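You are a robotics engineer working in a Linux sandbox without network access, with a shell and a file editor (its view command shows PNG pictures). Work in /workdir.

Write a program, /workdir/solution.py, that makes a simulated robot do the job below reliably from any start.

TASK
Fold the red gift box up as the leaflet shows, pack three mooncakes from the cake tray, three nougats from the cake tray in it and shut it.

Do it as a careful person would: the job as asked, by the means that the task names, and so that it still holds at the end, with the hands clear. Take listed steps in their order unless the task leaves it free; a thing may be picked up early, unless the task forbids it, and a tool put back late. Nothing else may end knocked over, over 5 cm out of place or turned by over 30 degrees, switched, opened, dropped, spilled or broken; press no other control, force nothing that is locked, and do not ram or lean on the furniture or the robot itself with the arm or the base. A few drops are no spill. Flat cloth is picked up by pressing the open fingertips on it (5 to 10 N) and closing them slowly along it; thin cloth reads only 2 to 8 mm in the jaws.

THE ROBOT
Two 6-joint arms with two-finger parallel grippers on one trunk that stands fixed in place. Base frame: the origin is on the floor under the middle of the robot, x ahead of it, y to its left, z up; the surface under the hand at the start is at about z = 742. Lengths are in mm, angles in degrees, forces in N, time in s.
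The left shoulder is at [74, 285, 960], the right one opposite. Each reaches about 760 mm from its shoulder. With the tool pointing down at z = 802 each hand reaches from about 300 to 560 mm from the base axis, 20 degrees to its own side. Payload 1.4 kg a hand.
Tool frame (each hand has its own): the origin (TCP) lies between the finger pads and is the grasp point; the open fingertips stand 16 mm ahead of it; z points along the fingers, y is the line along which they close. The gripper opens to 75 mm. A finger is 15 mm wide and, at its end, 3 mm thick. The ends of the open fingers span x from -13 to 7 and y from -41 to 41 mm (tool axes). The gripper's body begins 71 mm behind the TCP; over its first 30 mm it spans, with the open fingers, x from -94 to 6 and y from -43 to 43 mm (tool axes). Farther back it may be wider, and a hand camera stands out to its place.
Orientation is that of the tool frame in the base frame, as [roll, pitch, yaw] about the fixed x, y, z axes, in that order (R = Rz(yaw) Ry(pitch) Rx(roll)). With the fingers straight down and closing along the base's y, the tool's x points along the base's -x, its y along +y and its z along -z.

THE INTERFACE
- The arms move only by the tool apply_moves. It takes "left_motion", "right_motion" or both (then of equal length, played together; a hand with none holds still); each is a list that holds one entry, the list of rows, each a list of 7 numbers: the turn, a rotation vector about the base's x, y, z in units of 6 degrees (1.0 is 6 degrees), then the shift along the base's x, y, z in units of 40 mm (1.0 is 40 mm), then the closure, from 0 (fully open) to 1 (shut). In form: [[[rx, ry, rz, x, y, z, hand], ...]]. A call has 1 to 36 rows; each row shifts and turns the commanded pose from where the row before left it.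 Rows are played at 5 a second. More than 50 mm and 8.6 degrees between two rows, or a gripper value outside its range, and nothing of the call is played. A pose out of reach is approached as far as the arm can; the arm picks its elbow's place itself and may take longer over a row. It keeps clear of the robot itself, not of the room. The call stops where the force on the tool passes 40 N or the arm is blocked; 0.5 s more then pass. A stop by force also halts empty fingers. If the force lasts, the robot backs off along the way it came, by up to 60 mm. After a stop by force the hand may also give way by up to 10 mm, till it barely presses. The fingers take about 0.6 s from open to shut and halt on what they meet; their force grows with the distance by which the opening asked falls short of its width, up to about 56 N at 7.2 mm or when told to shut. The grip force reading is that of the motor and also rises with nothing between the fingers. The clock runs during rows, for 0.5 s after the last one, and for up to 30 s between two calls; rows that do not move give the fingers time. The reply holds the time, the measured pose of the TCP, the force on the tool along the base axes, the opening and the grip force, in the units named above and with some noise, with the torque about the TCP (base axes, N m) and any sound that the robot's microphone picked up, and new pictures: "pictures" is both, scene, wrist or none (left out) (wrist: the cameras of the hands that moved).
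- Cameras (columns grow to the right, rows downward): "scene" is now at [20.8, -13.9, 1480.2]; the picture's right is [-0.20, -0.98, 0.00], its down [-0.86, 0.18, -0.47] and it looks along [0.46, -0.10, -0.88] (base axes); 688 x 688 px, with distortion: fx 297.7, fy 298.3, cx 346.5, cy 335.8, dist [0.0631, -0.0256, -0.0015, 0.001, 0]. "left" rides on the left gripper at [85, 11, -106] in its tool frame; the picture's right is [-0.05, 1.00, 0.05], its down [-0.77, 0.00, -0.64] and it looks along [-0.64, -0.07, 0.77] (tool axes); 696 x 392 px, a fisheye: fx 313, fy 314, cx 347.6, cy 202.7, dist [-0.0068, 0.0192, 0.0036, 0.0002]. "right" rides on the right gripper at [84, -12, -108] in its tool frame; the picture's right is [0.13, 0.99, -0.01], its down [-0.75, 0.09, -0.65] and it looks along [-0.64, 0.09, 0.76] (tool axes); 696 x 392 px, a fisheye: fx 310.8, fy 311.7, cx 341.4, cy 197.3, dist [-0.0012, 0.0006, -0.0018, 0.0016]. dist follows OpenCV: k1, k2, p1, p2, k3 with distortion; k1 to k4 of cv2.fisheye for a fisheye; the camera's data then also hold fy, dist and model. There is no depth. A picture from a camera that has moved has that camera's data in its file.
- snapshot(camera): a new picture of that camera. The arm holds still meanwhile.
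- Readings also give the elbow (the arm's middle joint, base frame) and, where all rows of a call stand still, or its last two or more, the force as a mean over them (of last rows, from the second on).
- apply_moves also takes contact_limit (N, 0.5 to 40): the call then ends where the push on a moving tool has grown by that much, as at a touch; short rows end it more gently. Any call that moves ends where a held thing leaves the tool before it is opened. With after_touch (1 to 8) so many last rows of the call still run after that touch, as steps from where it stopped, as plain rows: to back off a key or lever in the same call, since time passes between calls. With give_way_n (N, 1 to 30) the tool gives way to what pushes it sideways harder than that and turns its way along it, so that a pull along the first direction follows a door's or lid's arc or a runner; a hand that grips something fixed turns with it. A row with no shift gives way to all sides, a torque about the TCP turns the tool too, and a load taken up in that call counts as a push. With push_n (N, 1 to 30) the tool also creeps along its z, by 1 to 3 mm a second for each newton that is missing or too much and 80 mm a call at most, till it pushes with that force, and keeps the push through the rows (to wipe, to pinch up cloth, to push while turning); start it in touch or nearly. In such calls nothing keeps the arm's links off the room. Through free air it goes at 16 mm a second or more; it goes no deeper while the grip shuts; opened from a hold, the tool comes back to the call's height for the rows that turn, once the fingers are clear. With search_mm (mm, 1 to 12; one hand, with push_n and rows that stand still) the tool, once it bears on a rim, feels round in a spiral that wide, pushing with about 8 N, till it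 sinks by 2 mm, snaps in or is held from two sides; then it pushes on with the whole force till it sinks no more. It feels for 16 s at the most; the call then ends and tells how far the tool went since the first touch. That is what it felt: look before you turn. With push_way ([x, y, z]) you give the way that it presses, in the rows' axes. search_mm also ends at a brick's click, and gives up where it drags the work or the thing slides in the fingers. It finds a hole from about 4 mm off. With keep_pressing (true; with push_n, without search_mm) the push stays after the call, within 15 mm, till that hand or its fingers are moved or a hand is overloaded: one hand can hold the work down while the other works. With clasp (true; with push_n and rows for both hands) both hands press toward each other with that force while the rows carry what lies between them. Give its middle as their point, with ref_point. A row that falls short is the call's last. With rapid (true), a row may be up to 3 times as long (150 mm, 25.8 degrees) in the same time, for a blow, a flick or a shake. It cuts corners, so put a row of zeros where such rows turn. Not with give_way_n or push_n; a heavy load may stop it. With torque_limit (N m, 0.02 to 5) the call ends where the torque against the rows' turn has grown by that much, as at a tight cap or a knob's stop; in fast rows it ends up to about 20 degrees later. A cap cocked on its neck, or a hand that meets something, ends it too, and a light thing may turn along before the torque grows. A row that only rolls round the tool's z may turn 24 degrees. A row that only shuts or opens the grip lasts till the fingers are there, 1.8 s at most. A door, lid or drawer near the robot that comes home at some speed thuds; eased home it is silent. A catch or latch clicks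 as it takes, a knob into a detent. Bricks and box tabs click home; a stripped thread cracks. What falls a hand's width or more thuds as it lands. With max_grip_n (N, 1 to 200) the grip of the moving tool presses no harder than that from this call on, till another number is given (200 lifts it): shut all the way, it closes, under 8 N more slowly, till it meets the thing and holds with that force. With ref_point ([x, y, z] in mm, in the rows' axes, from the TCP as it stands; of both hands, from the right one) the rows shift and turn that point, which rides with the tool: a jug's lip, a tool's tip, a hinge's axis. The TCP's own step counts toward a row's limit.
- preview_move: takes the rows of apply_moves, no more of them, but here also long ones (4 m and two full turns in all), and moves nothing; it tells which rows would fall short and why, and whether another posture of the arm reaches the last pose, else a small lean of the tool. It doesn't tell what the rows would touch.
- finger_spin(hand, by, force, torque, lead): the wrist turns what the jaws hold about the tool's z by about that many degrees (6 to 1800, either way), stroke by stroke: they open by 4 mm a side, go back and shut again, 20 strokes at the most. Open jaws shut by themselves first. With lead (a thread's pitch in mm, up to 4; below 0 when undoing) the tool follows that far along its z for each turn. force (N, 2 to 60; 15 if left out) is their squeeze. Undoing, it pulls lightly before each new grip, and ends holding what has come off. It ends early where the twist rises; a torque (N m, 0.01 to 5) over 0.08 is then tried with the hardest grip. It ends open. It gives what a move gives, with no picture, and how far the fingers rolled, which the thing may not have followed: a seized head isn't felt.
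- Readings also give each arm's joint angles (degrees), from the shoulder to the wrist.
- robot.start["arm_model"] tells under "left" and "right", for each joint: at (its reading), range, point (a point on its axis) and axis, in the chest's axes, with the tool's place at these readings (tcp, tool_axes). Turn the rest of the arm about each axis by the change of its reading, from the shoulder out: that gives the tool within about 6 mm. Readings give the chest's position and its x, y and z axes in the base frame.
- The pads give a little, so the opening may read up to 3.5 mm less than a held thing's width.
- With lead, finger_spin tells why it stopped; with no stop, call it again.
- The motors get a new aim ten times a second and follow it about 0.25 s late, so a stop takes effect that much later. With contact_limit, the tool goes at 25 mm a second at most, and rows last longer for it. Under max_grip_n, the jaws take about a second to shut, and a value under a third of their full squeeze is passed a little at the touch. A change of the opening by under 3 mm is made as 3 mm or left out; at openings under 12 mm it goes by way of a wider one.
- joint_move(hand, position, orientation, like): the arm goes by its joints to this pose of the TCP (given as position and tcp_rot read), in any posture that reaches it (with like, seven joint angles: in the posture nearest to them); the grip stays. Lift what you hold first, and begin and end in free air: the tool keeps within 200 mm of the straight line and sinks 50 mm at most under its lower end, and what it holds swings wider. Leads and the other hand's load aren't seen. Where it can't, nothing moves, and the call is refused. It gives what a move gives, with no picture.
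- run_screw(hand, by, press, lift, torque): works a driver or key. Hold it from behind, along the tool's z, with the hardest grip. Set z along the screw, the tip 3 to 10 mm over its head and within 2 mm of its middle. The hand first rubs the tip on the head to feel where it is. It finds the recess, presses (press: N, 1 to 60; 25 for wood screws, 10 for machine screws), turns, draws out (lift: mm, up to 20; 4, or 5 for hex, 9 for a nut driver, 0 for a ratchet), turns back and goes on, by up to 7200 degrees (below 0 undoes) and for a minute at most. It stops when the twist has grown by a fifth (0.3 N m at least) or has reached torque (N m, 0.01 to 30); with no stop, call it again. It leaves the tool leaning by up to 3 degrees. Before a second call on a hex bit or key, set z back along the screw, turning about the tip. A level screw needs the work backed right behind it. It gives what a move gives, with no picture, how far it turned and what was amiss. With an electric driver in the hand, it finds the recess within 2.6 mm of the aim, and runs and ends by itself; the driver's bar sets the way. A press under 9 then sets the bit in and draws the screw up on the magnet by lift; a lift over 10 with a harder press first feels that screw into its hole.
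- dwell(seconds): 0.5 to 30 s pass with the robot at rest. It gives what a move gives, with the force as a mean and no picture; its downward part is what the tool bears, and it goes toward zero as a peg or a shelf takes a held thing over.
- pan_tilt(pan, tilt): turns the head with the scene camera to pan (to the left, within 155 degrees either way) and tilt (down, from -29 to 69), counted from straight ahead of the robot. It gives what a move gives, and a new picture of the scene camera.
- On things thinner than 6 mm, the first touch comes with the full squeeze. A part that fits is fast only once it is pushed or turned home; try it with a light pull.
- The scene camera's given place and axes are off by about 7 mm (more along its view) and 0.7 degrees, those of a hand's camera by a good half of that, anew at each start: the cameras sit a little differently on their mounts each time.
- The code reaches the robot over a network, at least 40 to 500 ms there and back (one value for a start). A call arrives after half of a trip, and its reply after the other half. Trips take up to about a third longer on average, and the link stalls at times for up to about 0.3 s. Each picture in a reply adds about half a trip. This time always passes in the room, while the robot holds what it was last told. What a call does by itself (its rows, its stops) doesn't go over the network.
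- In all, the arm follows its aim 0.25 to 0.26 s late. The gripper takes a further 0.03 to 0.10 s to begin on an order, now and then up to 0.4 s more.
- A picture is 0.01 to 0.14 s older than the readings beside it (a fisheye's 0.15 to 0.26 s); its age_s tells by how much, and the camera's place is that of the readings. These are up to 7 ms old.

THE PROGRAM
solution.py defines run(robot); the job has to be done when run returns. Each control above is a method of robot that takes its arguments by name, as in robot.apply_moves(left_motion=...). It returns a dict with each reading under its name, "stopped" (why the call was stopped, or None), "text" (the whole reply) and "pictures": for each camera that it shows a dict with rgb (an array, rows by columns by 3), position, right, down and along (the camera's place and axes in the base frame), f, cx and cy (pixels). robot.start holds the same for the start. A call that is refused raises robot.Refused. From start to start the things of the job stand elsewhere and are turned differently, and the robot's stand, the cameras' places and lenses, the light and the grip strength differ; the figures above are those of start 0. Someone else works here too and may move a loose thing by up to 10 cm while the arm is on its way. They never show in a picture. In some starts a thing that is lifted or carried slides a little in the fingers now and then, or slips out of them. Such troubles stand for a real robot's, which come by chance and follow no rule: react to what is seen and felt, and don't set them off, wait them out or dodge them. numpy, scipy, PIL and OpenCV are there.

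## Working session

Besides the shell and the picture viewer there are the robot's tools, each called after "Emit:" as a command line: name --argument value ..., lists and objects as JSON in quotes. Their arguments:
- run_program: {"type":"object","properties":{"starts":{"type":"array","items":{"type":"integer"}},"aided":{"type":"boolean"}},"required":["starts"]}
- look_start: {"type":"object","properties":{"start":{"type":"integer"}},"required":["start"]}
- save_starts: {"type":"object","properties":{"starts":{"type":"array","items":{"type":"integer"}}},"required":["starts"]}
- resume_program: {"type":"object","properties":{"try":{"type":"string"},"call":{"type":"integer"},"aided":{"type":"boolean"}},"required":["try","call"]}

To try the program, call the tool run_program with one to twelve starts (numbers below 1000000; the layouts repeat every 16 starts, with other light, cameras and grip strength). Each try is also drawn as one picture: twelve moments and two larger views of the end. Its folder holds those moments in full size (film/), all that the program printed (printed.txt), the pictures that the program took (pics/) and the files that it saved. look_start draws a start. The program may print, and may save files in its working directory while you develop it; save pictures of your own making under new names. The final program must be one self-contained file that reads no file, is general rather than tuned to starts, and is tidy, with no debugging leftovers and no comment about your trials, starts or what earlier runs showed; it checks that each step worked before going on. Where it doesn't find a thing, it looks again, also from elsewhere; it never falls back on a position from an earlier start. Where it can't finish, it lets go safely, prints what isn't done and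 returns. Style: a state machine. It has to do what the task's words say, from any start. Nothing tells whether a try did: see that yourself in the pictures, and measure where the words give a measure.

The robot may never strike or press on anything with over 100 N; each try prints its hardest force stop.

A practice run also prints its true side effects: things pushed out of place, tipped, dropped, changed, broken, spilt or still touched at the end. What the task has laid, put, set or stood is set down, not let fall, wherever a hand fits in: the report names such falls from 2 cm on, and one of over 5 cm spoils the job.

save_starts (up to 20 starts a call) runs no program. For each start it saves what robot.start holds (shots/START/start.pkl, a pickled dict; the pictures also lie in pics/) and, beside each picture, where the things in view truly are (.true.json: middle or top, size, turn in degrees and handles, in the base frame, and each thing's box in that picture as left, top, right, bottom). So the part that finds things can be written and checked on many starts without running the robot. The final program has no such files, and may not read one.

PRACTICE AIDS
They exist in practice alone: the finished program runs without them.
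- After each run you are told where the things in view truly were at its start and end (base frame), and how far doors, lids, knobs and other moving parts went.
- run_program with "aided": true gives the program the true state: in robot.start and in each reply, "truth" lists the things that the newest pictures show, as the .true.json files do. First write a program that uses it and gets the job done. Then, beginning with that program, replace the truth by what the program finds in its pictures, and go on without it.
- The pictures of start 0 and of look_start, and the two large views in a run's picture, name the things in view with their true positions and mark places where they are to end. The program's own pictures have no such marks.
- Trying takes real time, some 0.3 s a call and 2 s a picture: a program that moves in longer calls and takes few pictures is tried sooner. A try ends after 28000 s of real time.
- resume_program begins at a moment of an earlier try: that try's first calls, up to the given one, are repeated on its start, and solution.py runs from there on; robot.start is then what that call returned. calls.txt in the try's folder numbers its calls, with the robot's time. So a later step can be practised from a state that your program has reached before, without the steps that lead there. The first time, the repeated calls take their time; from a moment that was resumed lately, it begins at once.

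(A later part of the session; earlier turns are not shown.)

Emit:
run_program --starts '[200,201,202,203,204,205,206,207,208,209,210,211]' --aided false

```text
start 200: the program ran to its end; ended at 2017 s after 827 calls; force stops 0; side effects: none; picture: runs/107_start200/film.png
truly, at the start (base frame, mm): red gift box middle [284.0, 386.0, 743.0], turned 5.0 degrees; mooncake middle [400.0, -38.0, 756.0], turned 130.0 degrees; red gift box inside top [284.0, 388.0, 744.0], turned 5.0 degrees; mooncake middle [338.0, -94.0, 756.0], turned -64.0 degrees; mooncake middle [419.0, 53.0, 756.0], turned 132.0 degrees; nougat middle [351.0, 23.0, 755.0], turned -23.0 degrees; nougat middle [470.0, -24.0, 755.0], turned 133.0 degrees; nougat middle [277.0, -24.0, 755.0], turned 50.0 degrees; red gift box front wall middle [293.0, 273.0, 743.0], turned to -0.0 degrees (shut 90.0, open 0.0); red gift box wall top middle [296.0, 243.0, 743.0], turned to -0.0 degrees (shut 90.0, open 0.0); red gift box inner wall middle [298.0, 214.0, 743.0], turned to -0.0 degrees (shut 90.0, open 0.0); red gift box right front ear middle [421.0, 285.0, 743.0], turned to 0.0 degrees (shut 90.0, open 0.0); red gift box right side middle [411.0, 397.0, 743.0], turned to 0.0 degrees (shut 90.0, open 0.0); red gift box left front ear middle [166.0, 263.0, 743.0], turned to -0.0 degrees (shut 90.0, open 0.0); red gift box left side middle [156.0, 375.0, 743.0], turned to 0.0 degrees (shut 90.0, open 0.0); red gift box back wall middle [274.0, 499.0, 743.0], turned to -0.0 degrees (shut 90.0, open 0.0)
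truly, at the end (base frame, mm): red gift box middle [361.0, 258.0, 743.0], turned 7.0 degrees; red gift box back wall middle [350.0, 345.0, 770.0], turned to 87.7 degrees (shut 90.0, open 0.0)
truly, parts that move: red gift box front wall turns from 90 (shut) to 0 (open) degrees: -0 at the start, -0 to 92.7 on the way, 89.5 at the end; red gift box wall top turns from 90 (shut) to 0 (open) degrees: -0 at the start, -0 to 86.7 on the way, 86.2 at the end; red gift box inner wall turns from 90 (shut) to 0 (open) degrees: -0 at the start, -1 to 122 on the way, 93 at the end; red gift box right front ear turns from 90 (shut) to 0 (open) degrees: 0 at the start, -3 to 150.2 on the way, 89.6 at the end; red gift box right side turns from 90 (shut) to 0 (open) degrees: 0 at the start, 0 to 136 on the way, 89.6 at the end; red gift box left front ear turns from 90 (shut) to 0 (open) degrees: -0 at the start, -3.4 to 144.2 on the way, 89.6 at the end; red gift box left side turns from 90 (shut) to 0 (open) degrees: 0 at the start, 0 to 136.2 on the way, 89.6 at the end; red gift box back wall turns from 90 (shut) to 0 (open) degrees: -0 at the start, -0.1 to 88.6 on the way, 87.7 at the end
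crease lid: the hands have no room for this

start 201: the program ran to its end; ended at 1688 s after 750 calls; force stops 0; side effects: none; picture: runs/107_start201/film.png
truly, at the start (base frame, mm): red gift box middle [445.0, 306.0, 733.0], turned 6.0 degrees; mooncake middle [436.0, -98.0, 746.0], turned 127.0 degrees; red gift box inside top [445.0, 308.0, 735.0], turned 6.0 degrees; mooncake middle [357.0, -121.0, 746.0], turned -44.0 degrees; mooncake middle [509.0, -75.0, 746.0], turned 124.0 degrees; nougat middle [409.0, 7.0, 747.0], turned 69.0 degrees; nougat middle [342.0, -28.0, 747.0], turned 80.0 degrees; nougat middle [520.0, 20.0, 747.0], turned -72.0 degrees; red gift box left front ear middle [329.0, 182.0, 733.0], turned to -0.0 degrees (shut 90.0, open 0.0); red gift box left side middle [318.0, 294.0, 733.0], turned to 0.0 degrees (shut 90.0, open 0.0); cake tray middle [432.0, -55.0, 738.0], turned 96.0 degrees; red gift box front wall middle [456.0, 194.0, 733.0], turned to -0.0 degrees (shut 90.0, open 0.0); red gift box wall top middle [459.0, 164.0, 733.0], turned to -0.0 degrees (shut 90.0, open 0.0); red gift box inner wall middle [462.0, 135.0, 733.0], turned to 0.0 degrees (shut 90.0, open 0.0); red gift box left back ear middle [307.0, 406.0, 733.0], turned to 0.0 degrees (shut 90.0, open 0.0); red gift box back wall middle [434.0, 419.0, 733.0], turned to -0.0 degrees (shut 90.0, open 0.0)
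truly, at the end (base frame, mm): 
truly, parts that move: red gift box left front ear turns from 90 (shut) to 0 (open) degrees: -0 at the start, -3 to 141.5 on the way, 89.6 at the end; red gift box left side turns from 90 (shut) to 0 (open) degrees: 0 at the start, 0 to 136 on the way, 89.7 at the end; red gift box front wall turns from 90 (shut) to 0 (open) degrees: -0 at the start, -0 to 93 on the way, 89.5 at the end; red gift box wall top turns from 90 (shut) to 0 (open) degrees: -0 at the start, -0.3 to 82.2 on the way, 81.6 at the end; red gift box inner wall turns from 90 (shut) to 0 (open) degrees: 0 at the start, -0.6 to 121.7 on the way, 97.5 at the end; red gift box left back ear turns from 90 (shut) to 0 (open) degrees: 0 at the start, -3 to 140.7 on the way, 89.5 at the end; red gift box back wall turns from 90 (shut) to 0 (open) degrees: -0 at the start, -0 to 88 on the way, 87.8 at the end; red gift box left lid wing turns from 90 (shut) to 0 (open) degrees: 0 at the start, 0 to 158 on the way, 93.7 at the end

start 202: the program ran to its end; ended at 1615 s after 681 calls; force stops 0; side effects: none; picture: runs/107_start202/film.png
truly, at the start (base frame, mm): red gift box middle [415.0, 233.0, 734.0], turned -10.0 degrees; mooncake middle [451.0, -131.0, 746.0], turned 131.0 degrees; red gift box inside top [416.0, 235.0, 735.0], turned -10.0 degrees; mooncake middle [532.0, -129.0, 746.0], turned -103.0 degrees; mooncake middle [324.0, -192.0, 746.0], turned -1.0 degrees; nougat middle [414.0, -199.0, 747.0], turned 136.0 degrees; nougat middle [362.0, -130.0, 747.0], turned -172.0 degrees; nougat middle [491.0, -221.0, 747.0], turned 3.0 degrees; cake tray middle [433.0, -165.0, 738.0], turned -100.0 degrees; red gift box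 left front ear middle [270.0, 144.0, 734.0], turned to -0.0 degrees (shut 90.0, open 0.0); red gift box wall top middle [391.0, 92.0, 734.0], turned to -0.0 degrees (shut 90.0, open 0.0); red gift box inner wall middle [386.0, 63.0, 734.0], turned to 0.0 degrees (shut 90.0, open 0.0); red gift box front wall middle [396.0, 122.0, 734.0], turned to -0.0 degrees (shut 90.0, open 0.0); red gift box left side middle [289.0, 255.0, 734.0], turned to 0.0 degrees (shut 90.0, open 0.0); red gift box left back ear middle [308.0, 366.0, 734.0], turned to 0.0 degrees (shut 90.0, open 0.0); red gift box right front ear middle [522.0, 101.0, 734.0], turned to -0.0 degrees (shut 90.0, open 0.0)
truly, at the end (base frame, mm): 
truly, parts that move: red gift box left front ear turns from 90 (shut) to 0 (open) degrees: -0 at the start, -0 to 140.7 on the way, 89.6 at the end; red gift box wall top turns from 90 (shut) to 0 (open) degrees: -0 at the start, -0.7 to 79.7 on the way, 79.1 at the end; red gift box inner wall turns from 90 (shut) to 0 (open) degrees: 0 at the start, -0.6 to 123 on the way, 100 at the end; red gift box front wall turns from 90 (shut) to 0 (open) degrees: -0 at the start, -0 to 91.7 on the way, 89.6 at the end; red gift box left side turns from 90 (shut) to 0 (open) degrees: 0 at the start, 0 to 133.2 on the way, 89.7 at the end; red gift box left back ear turns from 90 (shut) to 0 (open) degrees: 0 at the start, 0 to 142.3 on the way, 89.5 at the end; red gift box right front ear turns from 90 (shut) to 0 (open) degrees: -0 at the start, -1.8 to 151.6 on the way, 89.6 at the end; red gift box left lid wing turns from 90 (shut) to 0 (open) degrees: 0 at the start, 0 to 156.2 on the way, 92.8 at the end

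start 203: the program ran to its end; ended at 1584 s after 760 calls; force stops 0; side effects: none; picture: runs/107_start203/film.png
truly, at the start (base frame, mm): red gift box middle [393.0, 360.0, 751.0], turned 4.0 degrees; mooncake middle [362.0, -99.0, 764.0], turned -88.0 degrees; red gift box inside top [393.0, 362.0, 752.0], turned 4.0 degrees; mooncake middle [480.0, 5.0, 764.0], turned 105.0 degrees; mooncake middle [487.0, -102.0, 764.0], turned -98.0 degrees; nougat middle [416.0, -40.0, 764.0], turned -150.0 degrees; nougat middle [409.0, -169.0, 764.0], turned -180.0 degrees; nougat middle [540.0, -51.0, 764.0], turned 157.0 degrees; red gift box front wall middle [401.0, 247.0, 751.0], turned to -0.0 degrees (shut 90.0, open 0.0); red gift box wall top middle [403.0, 218.0, 751.0], turned to -0.0 degrees (shut 90.0, open 0.0); red gift box left front ear middle [273.0, 239.0, 751.0], turned to -0.0 degrees (shut 90.0, open 0.0); red gift box inner wall middle [405.0, 188.0, 751.0], turned to -0.0 degrees (shut 90.0, open 0.0); red gift box left side middle [265.0, 351.0, 751.0], turned to 0.0 degrees (shut 90.0, open 0.0); red gift box right front ear middle [529.0, 257.0, 751.0], turned to 0.0 degrees (shut 90.0, open 0.0); red gift box right side middle [521.0, 369.0, 751.0], turned to 0.0 degrees (shut 90.0, open 0.0); red gift box back wall middle [385.0, 473.0, 751.0], turned to -0.0 degrees (shut 90.0, open 0.0)
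truly, at the end (base frame, mm): 
truly, parts that move: red gift box front wall turns from 90 (shut) to 0 (open) degrees: -0 at the start, -0 to 93.2 on the way, 89.5 at the end; red gift box wall top turns from 90 (shut) to 0 (open) degrees: -0 at the start, -0.3 to 81.4 on the way, 80.9 at the end; red gift box left front ear turns from 90 (shut) to 0 (open) degrees: -0 at the start, -3.4 to 140.3 on the way, 89.6 at the end; red gift box inner wall turns from 90 (shut) to 0 (open) degrees: -0 at the start, -0.9 to 121.9 on the way, 98.3 at the end; red gift box left side turns from 90 (shut) to 0 (open) degrees: 0 at the start, 0 to 136.3 on the way, 89.6 at the end; red gift box right front ear turns from 90 (shut) to 0 (open) degrees: 0 at the start, -1.2 to 150.4 on the way, 88.3 at the end; red gift box right side turns from 90 (shut) to 0 (open) degrees: 0 at the start, 0 to 135.5 on the way, 89.6 at the end; red gift box back wall turns from 90 (shut) to 0 (open) degrees: -0 at the start, -0.1 to 89.9 on the way, 87.7 at the end

start 204: the program ran to its end; ended at 1499 s after 717 calls; force stops 0; side effects: none; picture: runs/107_start204/film.png
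truly, at the start (base frame, mm): red gift box middle [447.0, 215.0, 738.0], turned -32.0 degrees; mooncake middle [342.0, -143.0, 751.0], turned 85.0 degrees; red gift box inside top [448.0, 216.0, 739.0], turned -32.0 degrees; mooncake middle [339.0, -335.0, 751.0], turned -158.0 degrees; mooncake middle [272.0, -193.0, 751.0], turned 94.0 degrees; nougat middle [383.0, -219.0, 750.0], turned 90.0 degrees; nougat middle [296.0, -254.0, 750.0], turned 10.0 degrees; nougat middle [430.0, -295.0, 750.0], turned 27.0 degrees; cake tray middle [339.0, -241.0, 743.0], turned -147.0 degrees; red gift box inner wall middle [356.0, 68.0, 738.0], turned to 0.0 degrees (shut 90.0, open 0.0); red gift box wall top middle [372.0, 93.0, 738.0], turned to -0.0 degrees (shut 90.0, open 0.0); red gift box front wall middle [387.0, 118.0, 738.0], turned to -0.0 degrees (shut 90.0, open 0.0); red gift box left front ear middle [279.0, 186.0, 738.0], turned to -0.0 degrees (shut 90.0, open 0.0); red gift box right front ear middle [497.0, 52.0, 738.0], turned to -0.0 degrees (shut 90.0, open 0.0); red gift box left side middle [338.0, 282.0, 738.0], turned to 0.0 degrees (shut 90.0, open 0.0); red gift box right side middle [556.0, 147.0, 738.0], turned to 0.0 degrees (shut 90.0, open 0.0)
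truly, at the end (base frame, mm): 
truly, parts that move: red gift box inner wall turns from 90 (shut) to 0 (open) degrees: 0 at the start, -0.5 to 119.8 on the way, 94.5 at the end; red gift box wall top turns from 90 (shut) to 0 (open) degrees: -0 at the start, -0.6 to 85.3 on the way, 84.7 at the end; red gift box front wall turns from 90 (shut) to 0 (open) degrees: -0 at the start, -0 to 93.8 on the way, 89.5 at the end; red gift box left front ear turns from 90 (shut) to 0 (open) degrees: -0 at the start, -0 to 143.5 on the way, 89.6 at the end; red gift box right front ear turns from 90 (shut) to 0 (open) degrees: -0 at the start, -1.2 to 153.4 on the way, 89.6 at the end; red gift box left side turns from 90 (shut) to 0 (open) degrees: 0 at the start, 0 to 133.3 on the way, 89.7 at the end; red gift box right side turns from 90 (shut) to 0 (open) degrees: 0 at the start, 0 to 134.8 on the way, 89.7 at the end; red gift box left back ear turns from 90 (shut) to 0 (open) degrees: 0 at the start, 0 to 146.9 on the way, 89.5 at the end

start 205: the program ran to its end; ended at 1852 s after 769 calls; force stops 0; side effects: none; picture: runs/107_start205/film.png
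truly, at the start (base frame, mm): red gift box middle [336.0, 107.0, 747.0], turned -4.0 degrees; mooncake middle [421.0, -296.0, 759.0], turned 152.0 degrees; red gift box inside top [337.0, 109.0, 748.0], turned -4.0 degrees; mooncake middle [400.0, -202.0, 759.0], turned 96.0 degrees; mooncake middle [360.0, -268.0, 759.0], turned -112.0 degrees; nougat middle [518.0, -353.0, 758.0], turned 167.0 degrees; nougat middle [482.0, -229.0, 758.0], turned -148.0 degrees; nougat middle [546.0, -259.0, 758.0], turned 141.0 degrees; red gift box front wall middle [328.0, -6.0, 747.0], turned to -0.0 degrees (shut 90.0, open 0.0); red gift box wall top middle [326.0, -35.0, 747.0], turned to -0.0 degrees (shut 90.0, open 0.0); red gift box left front ear middle [200.0, 5.0, 747.0], turned to -0.0 degrees (shut 90.0, open 0.0); red gift box inner wall middle [324.0, -65.0, 747.0], turned to -0.0 degrees (shut 90.0, open 0.0); red gift box left side middle [209.0, 117.0, 747.0], turned to 0.0 degrees (shut 90.0, open 0.0); red gift box right front ear middle [456.0, -14.0, 747.0], turned to 0.0 degrees (shut 90.0, open 0.0); red gift box right side middle [464.0, 98.0, 747.0], turned to 0.0 degrees (shut 90.0, open 0.0); red gift box back wall middle [345.0, 220.0, 747.0], turned to -0.0 degrees (shut 90.0, open 0.0)
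truly, at the end (base frame, mm): 
truly, parts that move: red gift box front wall turns from 90 (shut) to 0 (open) degrees: -0 at the start, -0 to 92.1 on the way, 89.6 at the end; red gift box wall top turns from 90 (shut) to 0 (open) degrees: -0 at the start, -0.6 to 80.2 on the way, 80 at the end; red gift box left front ear turns from 90 (shut) to 0 (open) degrees: -0 at the start, -2.4 to 139.9 on the way, 89.6 at the end; red gift box inner wall turns from 90 (shut) to 0 (open) degrees: -0 at the start, -0.6 to 119.7 on the way, 99.1 at the end; red gift box left side turns from 90 (shut) to 0 (open) degrees: 0 at the start, 0 to 135.6 on the way, 89.5 at the end; red gift box right front ear turns from 90 (shut) to 0 (open) degrees: 0 at the start, -3.3 to 153.5 on the way, 89.6 at the end; red gift box right side turns from 90 (shut) to 0 (open) degrees: 0 at the start, 0 to 136.1 on the way, 89.5 at the end; red gift box back wall turns from 90 (shut) to 0 (open) degrees: -0 at the start, -0.1 to 87.3 on the way, 87.3 at the end
raise back: the hands have no room for this
place cake: stopped in row 4 (right hand): the held thing left the tool; the commanded pose is now the measured one

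start 206: the program ran to its end; ended at 1791 s after 814 calls; force stops 0; side effects: none; picture: runs/107_start206/film.png
truly, at the start (base frame, mm): red gift box middle [384.0, 240.0, 733.0], turned -180.0 degrees; mooncake middle [379.0, -302.0, 746.0], turned -159.0 degrees; red gift box inside top [384.0, 238.0, 735.0], turned -180.0 degrees; mooncake middle [326.0, -172.0, 746.0], turned 82.0 degrees; mooncake middle [401.0, -233.0, 746.0], turned 178.0 degrees; nougat middle [293.0, -277.0, 745.0], turned 106.0 degrees; nougat middle [491.0, -281.0, 745.0], turned -2.0 degrees; nougat middle [445.0, -352.0, 745.0], turned 173.0 degrees; red gift box right lid wing middle [267.0, 15.0, 733.0], turned to 0.0 degrees (shut 90.0, open 0.0); cake tray middle [398.0, -263.0, 737.0], turned -116.0 degrees; red gift box lid middle [385.0, 18.0, 733.0], turned to 0.0 degrees (shut 90.0, open 0.0); red gift box right back ear middle [257.0, 127.0, 733.0], turned to 0.0 degrees (shut 90.0, open 0.0); red gift box lid flap middle [385.0, -85.0, 733.0], turned to -0.0 degrees (shut 90.0, open 0.0); red gift box back wall middle [385.0, 126.0, 733.0], turned to -0.0 degrees (shut 90.0, open 0.0); red gift box left lid wing middle [502.0, 15.0, 733.0], turned to 0.0 degrees (shut 90.0, open 0.0); red gift box right side middle [256.0, 239.0, 733.0], turned to 0.0 degrees (shut 90.0, open 0.0)
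truly, at the end (base frame, mm): 
truly, parts that move: red gift box right lid wing turns from 90 (shut) to 0 (open) degrees: 0 at the start, 0 to 159.8 on the way, 94.8 at the end; red gift box lid turns from 90 (shut) to 0 (open) degrees: 0 at the start, -8.2 to 92.3 on the way, 92.3 at the end; red gift box right back ear turns from 90 (shut) to 0 (open) degrees: 0 at the start, 0 to 140.4 on the way, 89.6 at the end; red gift box lid flap turns from 90 (shut) to 0 (open) degrees: -0 at the start, -0 to 140 on the way, 87.9 at the end; red gift box back wall turns from 90 (shut) to 0 (open) degrees: -0 at the start, -0.1 to 90 on the way, 90 at the end; red gift box left lid wing turns from 90 (shut) to 0 (open) degrees: 0 at the start, 0 to 156.3 on the way, 92.9 at the end; red gift box right side turns from 90 (shut) to 0 (open) degrees: 0 at the start, 0 to 133.4 on the way, 89.5 at the end; red gift box right front ear turns from 90 (shut) to 0 (open) degrees: -0 at the start, -0 to 145.2 on the way, 89.6 at the end
crease lid: the box does not look as expected

start 207: the program ran to its end; ended at 1523 s after 772 calls; force stops 2, the hardest at 40 N; side effects: none; picture: runs/107_start207/film.png
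truly, at the start (base frame, mm): red gift box middle [513.0, 56.0, 734.0], turned -35.0 degrees; mooncake middle [395.0, -256.0, 746.0], turned 137.0 degrees; red gift box inside top [514.0, 57.0, 736.0], turned -35.0 degrees; mooncake middle [506.0, -275.0, 746.0], turned 38.0 degrees; mooncake middle [473.0, -356.0, 746.0], turned 100.0 degrees; nougat middle [399.0, -432.0, 746.0], turned -78.0 degrees; nougat middle [406.0, -334.0, 746.0], turned 14.0 degrees; nougat middle [483.0, -443.0, 746.0], turned -22.0 degrees; red gift box left front ear middle [344.0, 36.0, 734.0], turned to -0.0 degrees (shut 90.0, open 0.0); red gift box inner wall middle [415.0, -86.0, 734.0], turned to -0.0 degrees (shut 90.0, open 0.0); red gift box wall top middle [432.0, -62.0, 734.0], turned to -0.0 degrees (shut 90.0, open 0.0); red gift box front wall middle [449.0, -37.0, 734.0], turned to -0.0 degrees (shut 90.0, open 0.0); red gift box left side middle [408.0, 129.0, 734.0], turned to 0.0 degrees (shut 90.0, open 0.0); cake tray middle [445.0, -346.0, 738.0], turned -4.0 degrees; red gift box left back ear middle [472.0, 221.0, 734.0], turned to 0.0 degrees (shut 90.0, open 0.0); red gift box right front ear middle [554.0, -110.0, 734.0], turned to 0.0 degrees (shut 90.0, open 0.0)
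truly, at the end (base frame, mm): 
truly, parts that move: red gift box left front ear turns from 90 (shut) to 0 (open) degrees: -0 at the start, -6.6 to 147.5 on the way, 89.6 at the end; red gift box inner wall turns from 90 (shut) to 0 (open) degrees: -0 at the start, -0 to 121.4 on the way, 105 at the end; red gift box wall top turns from 90 (shut) to 0 (open) degrees: -0 at the start, -0.3 to 79.9 on the way, 73.9 at the end; red gift box front wall turns from 90 (shut) to 0 (open) degrees: -0 at the start, -0 to 93.1 on the way, 89.7 at the end; red gift box left side turns from 90 (shut) to 0 (open) degrees: 0 at the start, 0 to 137.8 on the way, 89.5 at the end; red gift box left back ear turns from 90 (shut) to 0 (open) degrees: 0 at the start, -6.6 to 144.5 on the way, 89.4 at the end; red gift box right front ear turns from 90 (shut) to 0 (open) degrees: 0 at the start, -1.9 to 154.1 on the way, 89.6 at the end; red gift box back wall turns from 90 (shut) to 0 (open) degrees: -0 at the start, -0.1 to 87.5 on the way, 87.5 at the end
crease lid: stopped in row 21 (right hand): the force on the tool passed its limit at 40 N (the readings are from after the stop); the commanded pose is now the measured one
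raise back: stopped in row 8 (right hand): the force on the tool passed its limit at 40 N (the readings are from after the stop); the commanded pose is now the measured one

start 208: the program ran to its end; ended at 1353 s after 641 calls; force stops 0; side effects: none; picture: runs/107_start208/film.png
truly, at the start (base frame, mm): red gift box middle [425.0, 126.0, 744.0], turned -20.0 degrees; mooncake middle [471.0, -344.0, 756.0], turned 10.0 degrees; red gift box inside top [425.0, 128.0, 745.0], turned -20.0 degrees; mooncake middle [358.0, -272.0, 756.0], turned 133.0 degrees; mooncake middle [450.0, -170.0, 756.0], turned 145.0 degrees; nougat middle [388.0, -362.0, 756.0], turned 123.0 degrees; nougat middle [361.0, -186.0, 756.0], turned -17.0 degrees; nougat middle [460.0, -261.0, 756.0], turned 31.0 degrees; red gift box left front ear middle [265.0, 66.0, 744.0], turned to -0.0 degrees (shut 90.0, open 0.0); red gift box wall top middle [375.0, -8.0, 744.0], turned to -0.0 degrees (shut 90.0, open 0.0); red gift box inner wall middle [364.0, -35.0, 744.0], turned to -0.0 degrees (shut 90.0, open 0.0); red gift box front wall middle [385.0, 20.0, 744.0], turned to -0.0 degrees (shut 90.0, open 0.0); cake tray middle [414.0, -260.0, 749.0], turned -167.0 degrees; red gift box left side middle [304.0, 171.0, 744.0], turned to 0.0 degrees (shut 90.0, open 0.0); red gift box right front ear middle [505.0, -24.0, 744.0], turned to 0.0 degrees (shut 90.0, open 0.0); red gift box left back ear middle [344.0, 277.0, 744.0], turned to 0.0 degrees (shut 90.0, open 0.0)
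truly, at the end (base frame, mm): 
truly, parts that move: red gift box left front ear turns from 90 (shut) to 0 (open) degrees: -0 at the start, -2.9 to 143.3 on the way, 89.6 at the end; red gift box wall top turns from 90 (shut) to 0 (open) degrees: -0 at the start, -0.1 to 79.7 on the way, 79.5 at the end; red gift box inner wall turns from 90 (shut) to 0 (open) degrees: -0 at the start, -0 to 122 on the way, 99.6 at the end; red gift box front wall turns from 90 (shut) to 0 (open) degrees: -0 at the start, -0 to 93.2 on the way, 89.6 at the end; red gift box left side turns from 90 (shut) to 0 (open) degrees: 0 at the start, 0 to 135.9 on the way, 89.5 at the end; red gift box right front ear turns from 90 (shut) to 0 (open) degrees: 0 at the start, -3.2 to 156.8 on the way, 89.6 at the end; red gift box left back ear turns from 90 (shut) to 0 (open) degrees: 0 at the start, -2.8 to 142.3 on the way, 89.4 at the end; red gift box back wall turns from 90 (shut) to 0 (open) degrees: -0 at the start, -0 to 87.3 on the way, 87.3 at the end

start 209: the program ran to its end; ended at 1652 s after 742 calls; force stops 1, the hardest at 57 N; side effects: none; picture: runs/107_start209/film.png
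truly, at the start (base frame, mm): red gift box middle [413.0, 233.0, 745.0], turned 19.0 degrees; mooncake middle [613.0, -84.0, 757.0], turned -177.0 degrees; red gift box inside top [412.0, 234.0, 746.0], turned 19.0 degrees; mooncake middle [491.0, -69.0, 757.0], turned 30.0 degrees; mooncake middle [554.0, -17.0, 757.0], turned -10.0 degrees; nougat middle [530.0, -161.0, 757.0], turned -153.0 degrees; nougat middle [466.0, -217.0, 757.0], turned 30.0 degrees; nougat middle [429.0, -140.0, 757.0], turned -101.0 degrees; red gift box left side middle [291.0, 192.0, 745.0], turned to 0.0 degrees (shut 90.0, open 0.0); red gift box left front ear middle [328.0, 85.0, 745.0], turned to -0.0 degrees (shut 90.0, open 0.0); cake tray middle [517.0, -118.0, 749.0], turned -49.0 degrees; red gift box front wall middle [449.0, 125.0, 745.0], turned to -0.0 degrees (shut 90.0, open 0.0); red gift box wall top middle [459.0, 97.0, 745.0], turned to -0.0 degrees (shut 90.0, open 0.0); red gift box left back ear middle [256.0, 298.0, 745.0], turned to 0.0 degrees (shut 90.0, open 0.0); red gift box inner wall middle [468.0, 69.0, 745.0], turned to -0.0 degrees (shut 90.0, open 0.0); red gift box back wall middle [377.0, 340.0, 745.0], turned to -0.0 degrees (shut 90.0, open 0.0)
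truly, at the end (base frame, mm): 
truly, parts that move: red gift box left side turns from 90 (shut) to 0 (open) degrees: 0 at the start, 0 to 137.5 on the way, 89.7 at the end; red gift box left front ear turns from 90 (shut) to 0 (open) degrees: -0 at the start, -6 to 145.9 on the way, 89.6 at the end; red gift box front wall turns from 90 (shut) to 0 (open) degrees: -0 at the start, -0 to 93 on the way, 89.5 at the end; red gift box wall top turns from 90 (shut) to 0 (open) degrees: -0 at the start, -0.1 to 81.8 on the way, 80.7 at the end; red gift box left back ear turns from 90 (shut) to 0 (open) degrees: 0 at the start, -1.1 to 138.1 on the way, 89.5 at the end; red gift box inner wall turns from 90 (shut) to 0 (open) degrees: -0 at the start, -0.1 to 121.6 on the way, 98.4 at the end; red gift box back wall turns from 90 (shut) to 0 (open) degrees: -0 at the start, -0.1 to 90 on the way, 87.8 at the end; red gift box lid flap turns from 90 (shut) to 0 (open) degrees: -0 at the start, -0 to 139.7 on the way, 85.3 at the end
roll front: stopped in row 2 (left hand): the force on the tool passed its limit at 57 N (the readings are from after the stop); the commanded pose is now the measured one

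start 210: the program ran to its end; ended at 1755 s after 734 calls; force stops 1, the hardest at 40 N; side effects: none; picture: runs/107_start210/film.png
truly, at the start (base frame, mm): red gift box middle [455.0, 239.0, 738.0], turned 15.0 degrees; mooncake middle [534.0, -30.0, 751.0], turned 173.0 degrees; red gift box inside top [455.0, 241.0, 740.0], turned 15.0 degrees; mooncake middle [472.0, -66.0, 751.0], turned 29.0 degrees; mooncake middle [390.0, -114.0, 751.0], turned 65.0 degrees; nougat middle [563.0, -131.0, 752.0], turned -143.0 degrees; nougat middle [435.0, -199.0, 752.0], turned -169.0 degrees; nougat middle [496.0, -143.0, 752.0], turned -146.0 degrees; cake tray middle [484.0, -113.0, 743.0], turned -62.0 degrees; red gift box left side middle [332.0, 206.0, 738.0], turned to 0.0 degrees (shut 90.0, open 0.0); red gift box left front ear middle [361.0, 98.0, 738.0], turned to -0.0 degrees (shut 90.0, open 0.0); red gift box left back ear middle [303.0, 315.0, 738.0], turned to 0.0 degrees (shut 90.0, open 0.0); red gift box front wall middle [485.0, 130.0, 738.0], turned to -0.0 degrees (shut 90.0, open 0.0); red gift box wall top middle [492.0, 101.0, 738.0], turned to -0.0 degrees (shut 90.0, open 0.0); red gift box inner wall middle [500.0, 73.0, 738.0], turned to -0.0 degrees (shut 90.0, open 0.0); red gift box back wall middle [426.0, 349.0, 738.0], turned to -0.0 degrees (shut 90.0, open 0.0)
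truly, at the end (base frame, mm): 
truly, parts that move: red gift box left side turns from 90 (shut) to 0 (open) degrees: 0 at the start, 0 to 136.9 on the way, 89.7 at the end; red gift box left front ear turns from 90 (shut) to 0 (open) degrees: -0 at the start, -1 to 144.3 on the way, 89.6 at the end; red gift box left back ear turns from 90 (shut) to 0 (open) degrees: 0 at the start, -4.7 to 141.4 on the way, 89.5 at the end; red gift box front wall turns from 90 (shut) to 0 (open) degrees: -0 at the start, -0 to 93.1 on the way, 89.5 at the end; red gift box wall top turns from 90 (shut) to 0 (open) degrees: -0 at the start, -0.8 to 81.9 on the way, 80.9 at the end; red gift box inner wall turns from 90 (shut) to 0 (open) degrees: -0 at the start, -0.5 to 121.8 on the way, 98.2 at the end; red gift box back wall turns from 90 (shut) to 0 (open) degrees: -0 at the start, -0 to 88.2 on the way, 87.8 at the end; red gift box left lid wing turns from 90 (shut) to 0 (open) degrees: 0 at the start, 0 to 159.1 on the way, 94.5 at the end
clear tray: the fingers do not hold the tray's rim
roll front: stopped in row 1 (left hand): the force on the tool passed its limit at 40 N (the readings are from after the stop); the commanded pose is now the measured one

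start 211: the program ran to its end; ended at 1526 s after 747 calls; force stops 0; side effects: none; picture: runs/107_start211/film.png
truly, at the start (base frame, mm): red gift box middle [457.0, 242.0, 741.0], turned 30.0 degrees; mooncake middle [629.0, -216.0, 753.0], turned -156.0 degrees; red gift box inside top [457.0, 244.0, 743.0], turned 30.0 degrees; mooncake middle [628.0, -144.0, 753.0], turned -178.0 degrees; mooncake middle [621.0, -47.0, 753.0], turned 128.0 degrees; nougat middle [542.0, -139.0, 753.0], turned 7.0 degrees; nougat middle [548.0, -207.0, 753.0], turned -143.0 degrees; nougat middle [541.0, -35.0, 753.0], turned 8.0 degrees; red gift box left side middle [347.0, 177.0, 741.0], turned to 0.0 degrees (shut 90.0, open 0.0); red gift box left front ear middle [404.0, 80.0, 741.0], turned to -0.0 degrees (shut 90.0, open 0.0); red gift box left back ear middle [290.0, 275.0, 741.0], turned to 0.0 degrees (shut 90.0, open 0.0); red gift box front wall middle [515.0, 144.0, 741.0], turned to -0.0 degrees (shut 90.0, open 0.0); red gift box back wall middle [400.0, 340.0, 741.0], turned to -0.0 degrees (shut 90.0, open 0.0); red gift box wall top middle [530.0, 119.0, 741.0], turned to -0.0 degrees (shut 90.0, open 0.0); red gift box inner wall middle [545.0, 93.0, 741.0], turned to 0.0 degrees (shut 90.0, open 0.0); red gift box left lid wing middle [242.0, 377.0, 741.0], turned to 0.0 degrees (shut 90.0, open 0.0)
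truly, at the end (base frame, mm): 
truly, parts that move: red gift box left side turns from 90 (shut) to 0 (open) degrees: 0 at the start, 0 to 135.7 on the way, 89.6 at the end; red gift box left front ear turns from 90 (shut) to 0 (open) degrees: -0 at the start, -2.5 to 146.5 on the way, 89.6 at the end; red gift box left back ear turns from 90 (shut) to 0 (open) degrees: 0 at the start, -2.5 to 139 on the way, 89.5 at the end; red gift box front wall turns from 90 (shut) to 0 (open) degrees: -0 at the start, -0 to 93.1 on the way, 89.5 at the end; red gift box back wall turns from 90 (shut) to 0 (open) degrees: -0 at the start, -0.1 to 88.7 on the way, 87.6 at the end; red gift box wall top turns from 90 (shut) to 0 (open) degrees: -0 at the start, -0 to 83.7 on the way, 83.1 at the end; red gift box inner wall turns from 90 (shut) to 0 (open) degrees: 0 at the start, -1 to 122.1 on the way, 96.1 at the end; red gift box left lid wing turns from 90 (shut) to 0 (open) degrees: 0 at the start, 0 to 153.6 on the way, 91.2 at the end
```

```bash
cd /workdir && ls runs | tail -14 && ls runs/107_start200 runs/107_start200/film && ls runs/107_start200/pics | wc -l && cat runs/107_start200/printed.txt | head -50 && cmp solution.py tmp/final_v1.py && echo same
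```

```text
105_start127
106_start111
107_start200
107_start201
107_start202
107_start203
107_start204
107_start205
107_start206
107_start207
107_start208
107_start209
107_start210
107_start211
runs/107_start200:
calls.txt
film
film.png
pics
printed.txt
solution.py

runs/107_start200/film:
00_0s.png
01_57s.png
02_208s.png
03_573s.png
04_761s.png
05_1030s.png
06_1243s.png
07_1432s.png
08_1601s.png
09_1888s.png
10_1937s.png
11_2017s.png
408
crease lid: the hands have no room for this
same
```

View /workdir/runs/107_start200/film.png

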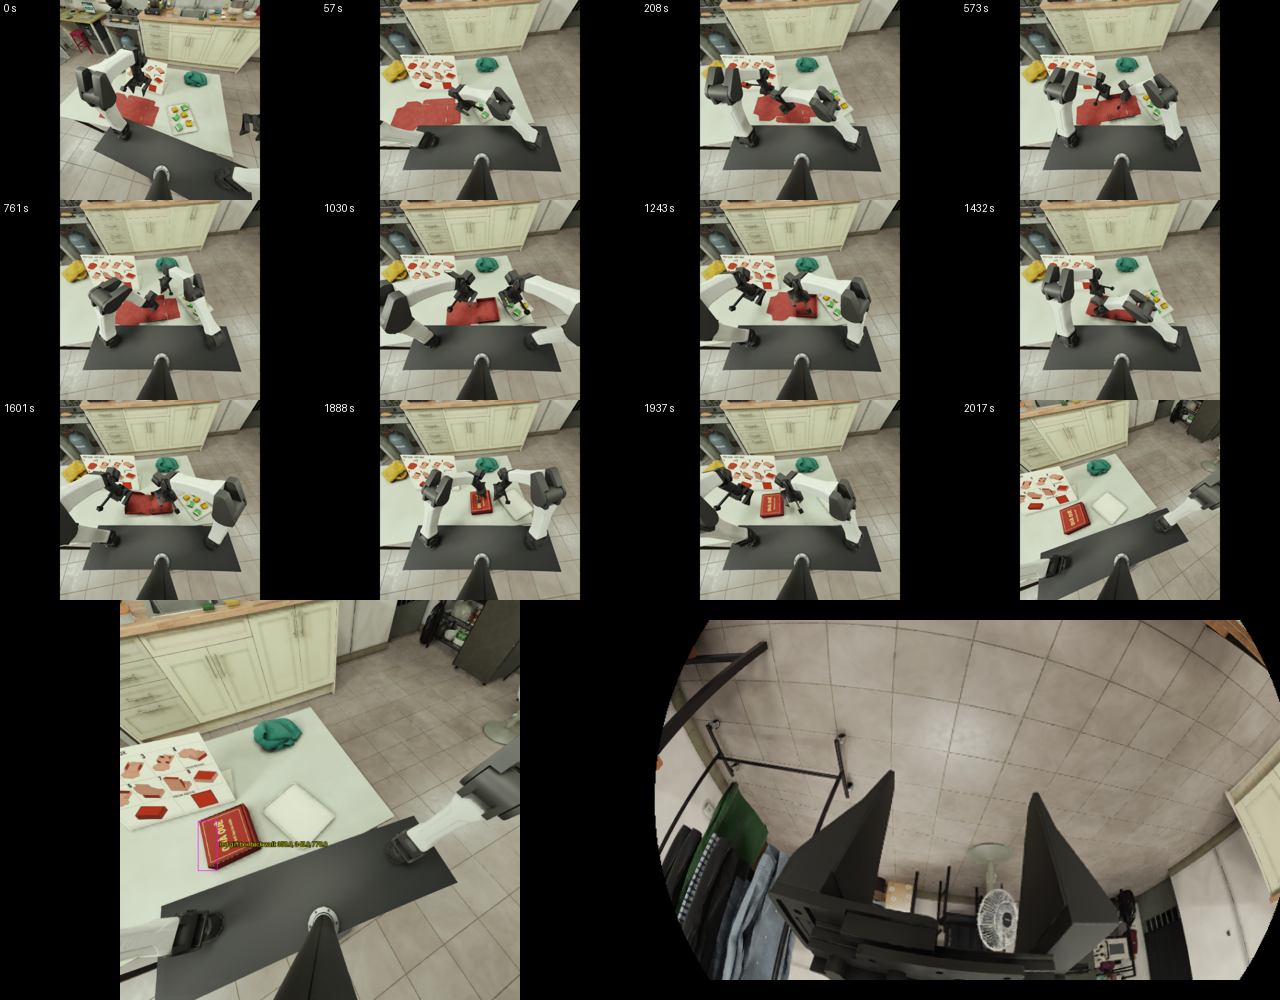

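```bash
cd /workdir && for s in 200 201 202 203 204 205 206 207 208 209 210 211; do echo "== $s"; cat runs/107_start$s/printed.txt; tail -1 runs/107_start$s/calls.txt | cut -c1-120; ls runs/107_start$s/pics | tail -4 | tr '\n' ' '; echo; done; cat src/g_job.py | head -150
```

```text
== 200
crease lid: the hands have no room for this
827 2017.2 s apply_moves
869_left.json 869_left.png 870_right.json 870_right.png 
== 201
750 1688.3 s apply_moves
797_left.json 797_left.png 798_right.json 798_right.png 
== 202
681 1615.1 s apply_moves
727_left.json 727_left.png 728_right.json 728_right.png 
== 203
760 1584.0 s apply_moves
805_left.json 805_left.png 806_right.json 806_right.png 
== 204
717 1499.0 s apply_moves
761_left.json 761_left.png 762_right.json 762_right.png 
== 205
raise back: the hands have no room for this
place cake: stopped in row 4 (right hand): the held thing left the tool; the commanded pose is now the measured one
769 1852.0 s apply_moves
814_left.json 814_left.png 815_right.json 815_right.png 
== 206
crease lid: the box does not look as expected
814 1790.5 s apply_moves
863_left.json 863_left.png 864_right.json 864_right.png 
== 207
crease lid: stopped in row 21 (right hand): the force on the tool passed its limit at 40 N (the readings are from after the stop); the commanded pose is now the measured one
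raise back: stopped in row 8 (right hand): the force on the tool passed its limit at 40 N (the readings are from after the stop); the commanded pose is now the measured one
772 1522.7 s apply_moves
814_left.json 814_left.png 815_right.json 815_right.png 
== 208
641 1353.1 s apply_moves
682_left.json 682_left.png 683_right.json 683_right.png 
== 209
roll front: stopped in row 2 (left hand): the force on the tool passed its limit at 57 N (the readings are from after the stop); the commanded pose is now the measured one
742 1652.0 s apply_moves
786_left.json 786_left.png 787_right.json 787_right.png 
== 210
clear tray: the fingers do not hold the tray's rim
roll front: stopped in row 1 (left hand): the force on the tool passed its limit at 40 N (the readings are from after the stop); the commanded pose is now the measured one
734 1754.8 s apply_moves
780_left.json 780_left.png 781_right.json 781_right.png 
== 211
747 1525.4 s apply_moves
793_left.json 793_left.png 794_right.json 794_right.png 

# ---------------------------------------------------------------- the job

SIDES = [name for name in FOLDS if name.endswith("side")]
FRONT_EARS = [name for name in FOLDS if name.endswith("front ear")]
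EARS = [name for name in FOLDS if name.endswith("back ear")] + FRONT_EARS
LID_PANELS = {"left lid wing": (157, 82), "right lid wing": (157, 82), "lid flap": (141, 70)}  # the bend, and the least to stay
PER_KIND = 3
CAKE_GRIP = 4
GRIP_HEIGHT = 5


def any_angle(name):
    return [{name: angle} for angle in range(0, 97, 3)]


LATCHED = dict.fromkeys(front(0, 0), 90)
FRONTS = [LATCHED] + [front(wall, knee) for wall in (0, 4, *range(10, 67, 7)) for knee in (*range(0, 50, 5), *range(50, 130, 15))]
LIDS = [{"back wall": wall, "lid": lid} for wall in range(0, 91, 8) for lid in range(0, 91, 6) if lid < wall + 40]


class Job(Worker):
    """The states of the job. Each first checks whether its aim is met, works on it if not, and names the next state."""

    def __init__(self, robot):
        super().__init__(robot)
        self.state = self.interrupted = "find box"
        self.visits, self.setbacks = Counter(), 0
        self.carried = self.source = None
        self.settled = None  # the loose cakes that are known to lie flat and free

    def find_box(self):
        if self.belief.update([self.overview(self.visits[self.state], (0, 90, 180, 270))]) < 0.5:
            self.belief.loosen(20)
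            raise Trouble("the flat box is not in sight")
        self.calibrate()
        return "find tray"

    def find_tray(self):
        view = self.overview(self.visits[self.state])
        self.see_tray(view)
        self.table = find_table(view, np.array([self.supply, self.belief.box[:3, 3]]))
        self.clutter = find_clutter(view, self.level, np.r_[card_balls(self.belief.poses()), cake_balls(self.cakes)])
        return "clear tray"

    def clear_tray(self):
        place = parking(self.tray, self.cakes, self.belief.box, self.server, self.room_for_tray)
        if length(place - self.supply) < 25 or self.visits[self.state] > 3:
            return "raise sides"
        self.see_tray(self.view_from_above(self.supply))
        self.drag_tray(place)
        return "clear tray"

    def raise_sides(self):
        """A side is bent again if it springs back far; with each attempt a little more of that is put up with."""
        names = [name for name in SIDES if self.belief.angles[name] < min(77, 82 - 1.5 * self.visits[self.state])]
        if not names:
            return "tuck ears"
        self.bend(Crease(self.belief.angles, names[0]), 140)
        self.survey(names[0], any_angle(names[0]))
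        return "raise sides"

    def tuck_ears(self):
        names = [name for name in EARS if self.belief.angles[name] < 72]
        if not names:
            return "raise front"
        name, target = names[0], 142 if names[0] in FRONT_EARS else 138
        rotation, _ = self.team_up(tucking(self.belief.angles, name, target))
        crease, start = Crease(self.belief.angles, name), self.belief.angles[name]
        self.stroke([on_ear(crease, rotation, start, 9)], 15)
        for angles in np.linspace(start, target, 15).reshape(3, -1):
            self.stroke([on_ear(crease, rotation, angle) for angle in angles], 12)
        self.belief.expect_fold(name, SET * target + 4)
        self.arms.wait(6)
        self.stroke([raised(on_ear(crease, rotation, target - 25, 1), height) for height in (0, 45)], 15)
        self.right_side(crease, rotation)
        self.survey(name, any_angle(name))
        return "tuck ears"

    def raise_front(self):
        angles = self.belief.angles
        if angles["front wall"] > 40:
            return "right sides"
        self.bend(Front(angles), 162, rolling({**angles, **front(*ROLL[0][:2])}))
        for name in SIDES:  # the rising wall may have pushed them out
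            self.belief.expect_fold(name, angles[name] - 1)
        self.survey("front wall", FRONTS)
        return "raise front"

    def right_sides(self):
        """A side that leans out holds its ear too high for the inner wall to pass over it."""
        angles = self.belief.angles
        angle, name = min((angles[PANELS[name].parent], name) for name in FRONT_EARS)
        if angle > 73.5 or self.visits[self.state] > 3:
            return "roll front"
        rotation, _ = self.team_up(righting(angles, name), rolling(angles))
        self.right_side(Crease(self.belief.angles, name), rotation)
        self.belief.expect_fold(PANELS[name].parent, 78)
        self.survey(name)
        return "right sides"

    def roll_front(self):
        arms, angles = self.arms, self.belief.angles
        wall, knee = roll_start(angles)
        if wall > 80 and ("click" in arms.heard or self.visits[self.state] > 4):
            return "crease lid"
        place, _ = self.team_up(rolling(angles))
        self.stroke([on_front(*place, wall, knee, 62, room=20)], 15)
        for stage in (stage for stage in ROLL if sum(stage[:2]) >= wall + knee):
            self.stroke([on_front(*place, *stage)], 10)
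            for _ in range(20):  # the ears slowly give way under the inner wall
                if arms.force(self.actor)[2] > 22:
                    arms.wait(3)
        for name in [*SIDES, *FRONT_EARS, *LATCHED]:
            self.belief.expect_fold(name, 89, 2)
        self.press_tabs(place)
        end = self.at_rest(self.actor)._replace(opening=30)
        self.stroke([end, end, raised(end, 60)], 20, max_grip_n=200)
        self.lift(self.holder)
        self.survey("front wall", FRONTS)
        return "roll front"

    def press_tabs(self, place):
        """A pinch brings the tabs over their slots; then the ridge is pressed down, and slowly gives way until they click."""
        arms, hand, pitch = self.arms, self.actor, -21
        arms.heard = ""
        for grip in (8, 16, 30, 50):
            self.stroke([astride(*place, -12)] * 4, 10, max_grip_n=grip)
            if grip > 8:
                arms.wait(4)
            if arms.width(hand) < 12.5 - 0.04 * grip:
                break
        self.stroke([astride(*place, pitch)] * 3, 10, max_grip_n=min(grip, 10))
        for attempt in range(28):
            force = length(arms.force(hand))
            if force < 33 and pitch > -40:
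                pitch -= 1 if force < 27 else 0.5
                self.stroke([astride(*place, pitch)], 10, max_grip_n=min(grip, 10 if attempt < 18 else 4))
            if force > 27:
                arms.wait(2)
            if "click" in arms.heard or arms.width(hand) > 16:
                return

    def crease_lid(self):
        """The wings and the flap are creased while the table still backs the lid."""
        names = [name for name, (_, least) in LID_PANELS.items() if self.belief.angles[name] < least]
        if not names:
            return "raise back"
        self.bend(Crease(self.belief.angles, names[0]), LID_PANELS[names[0]][0])
        self.survey(names[0], any_angle(names[0]))
```

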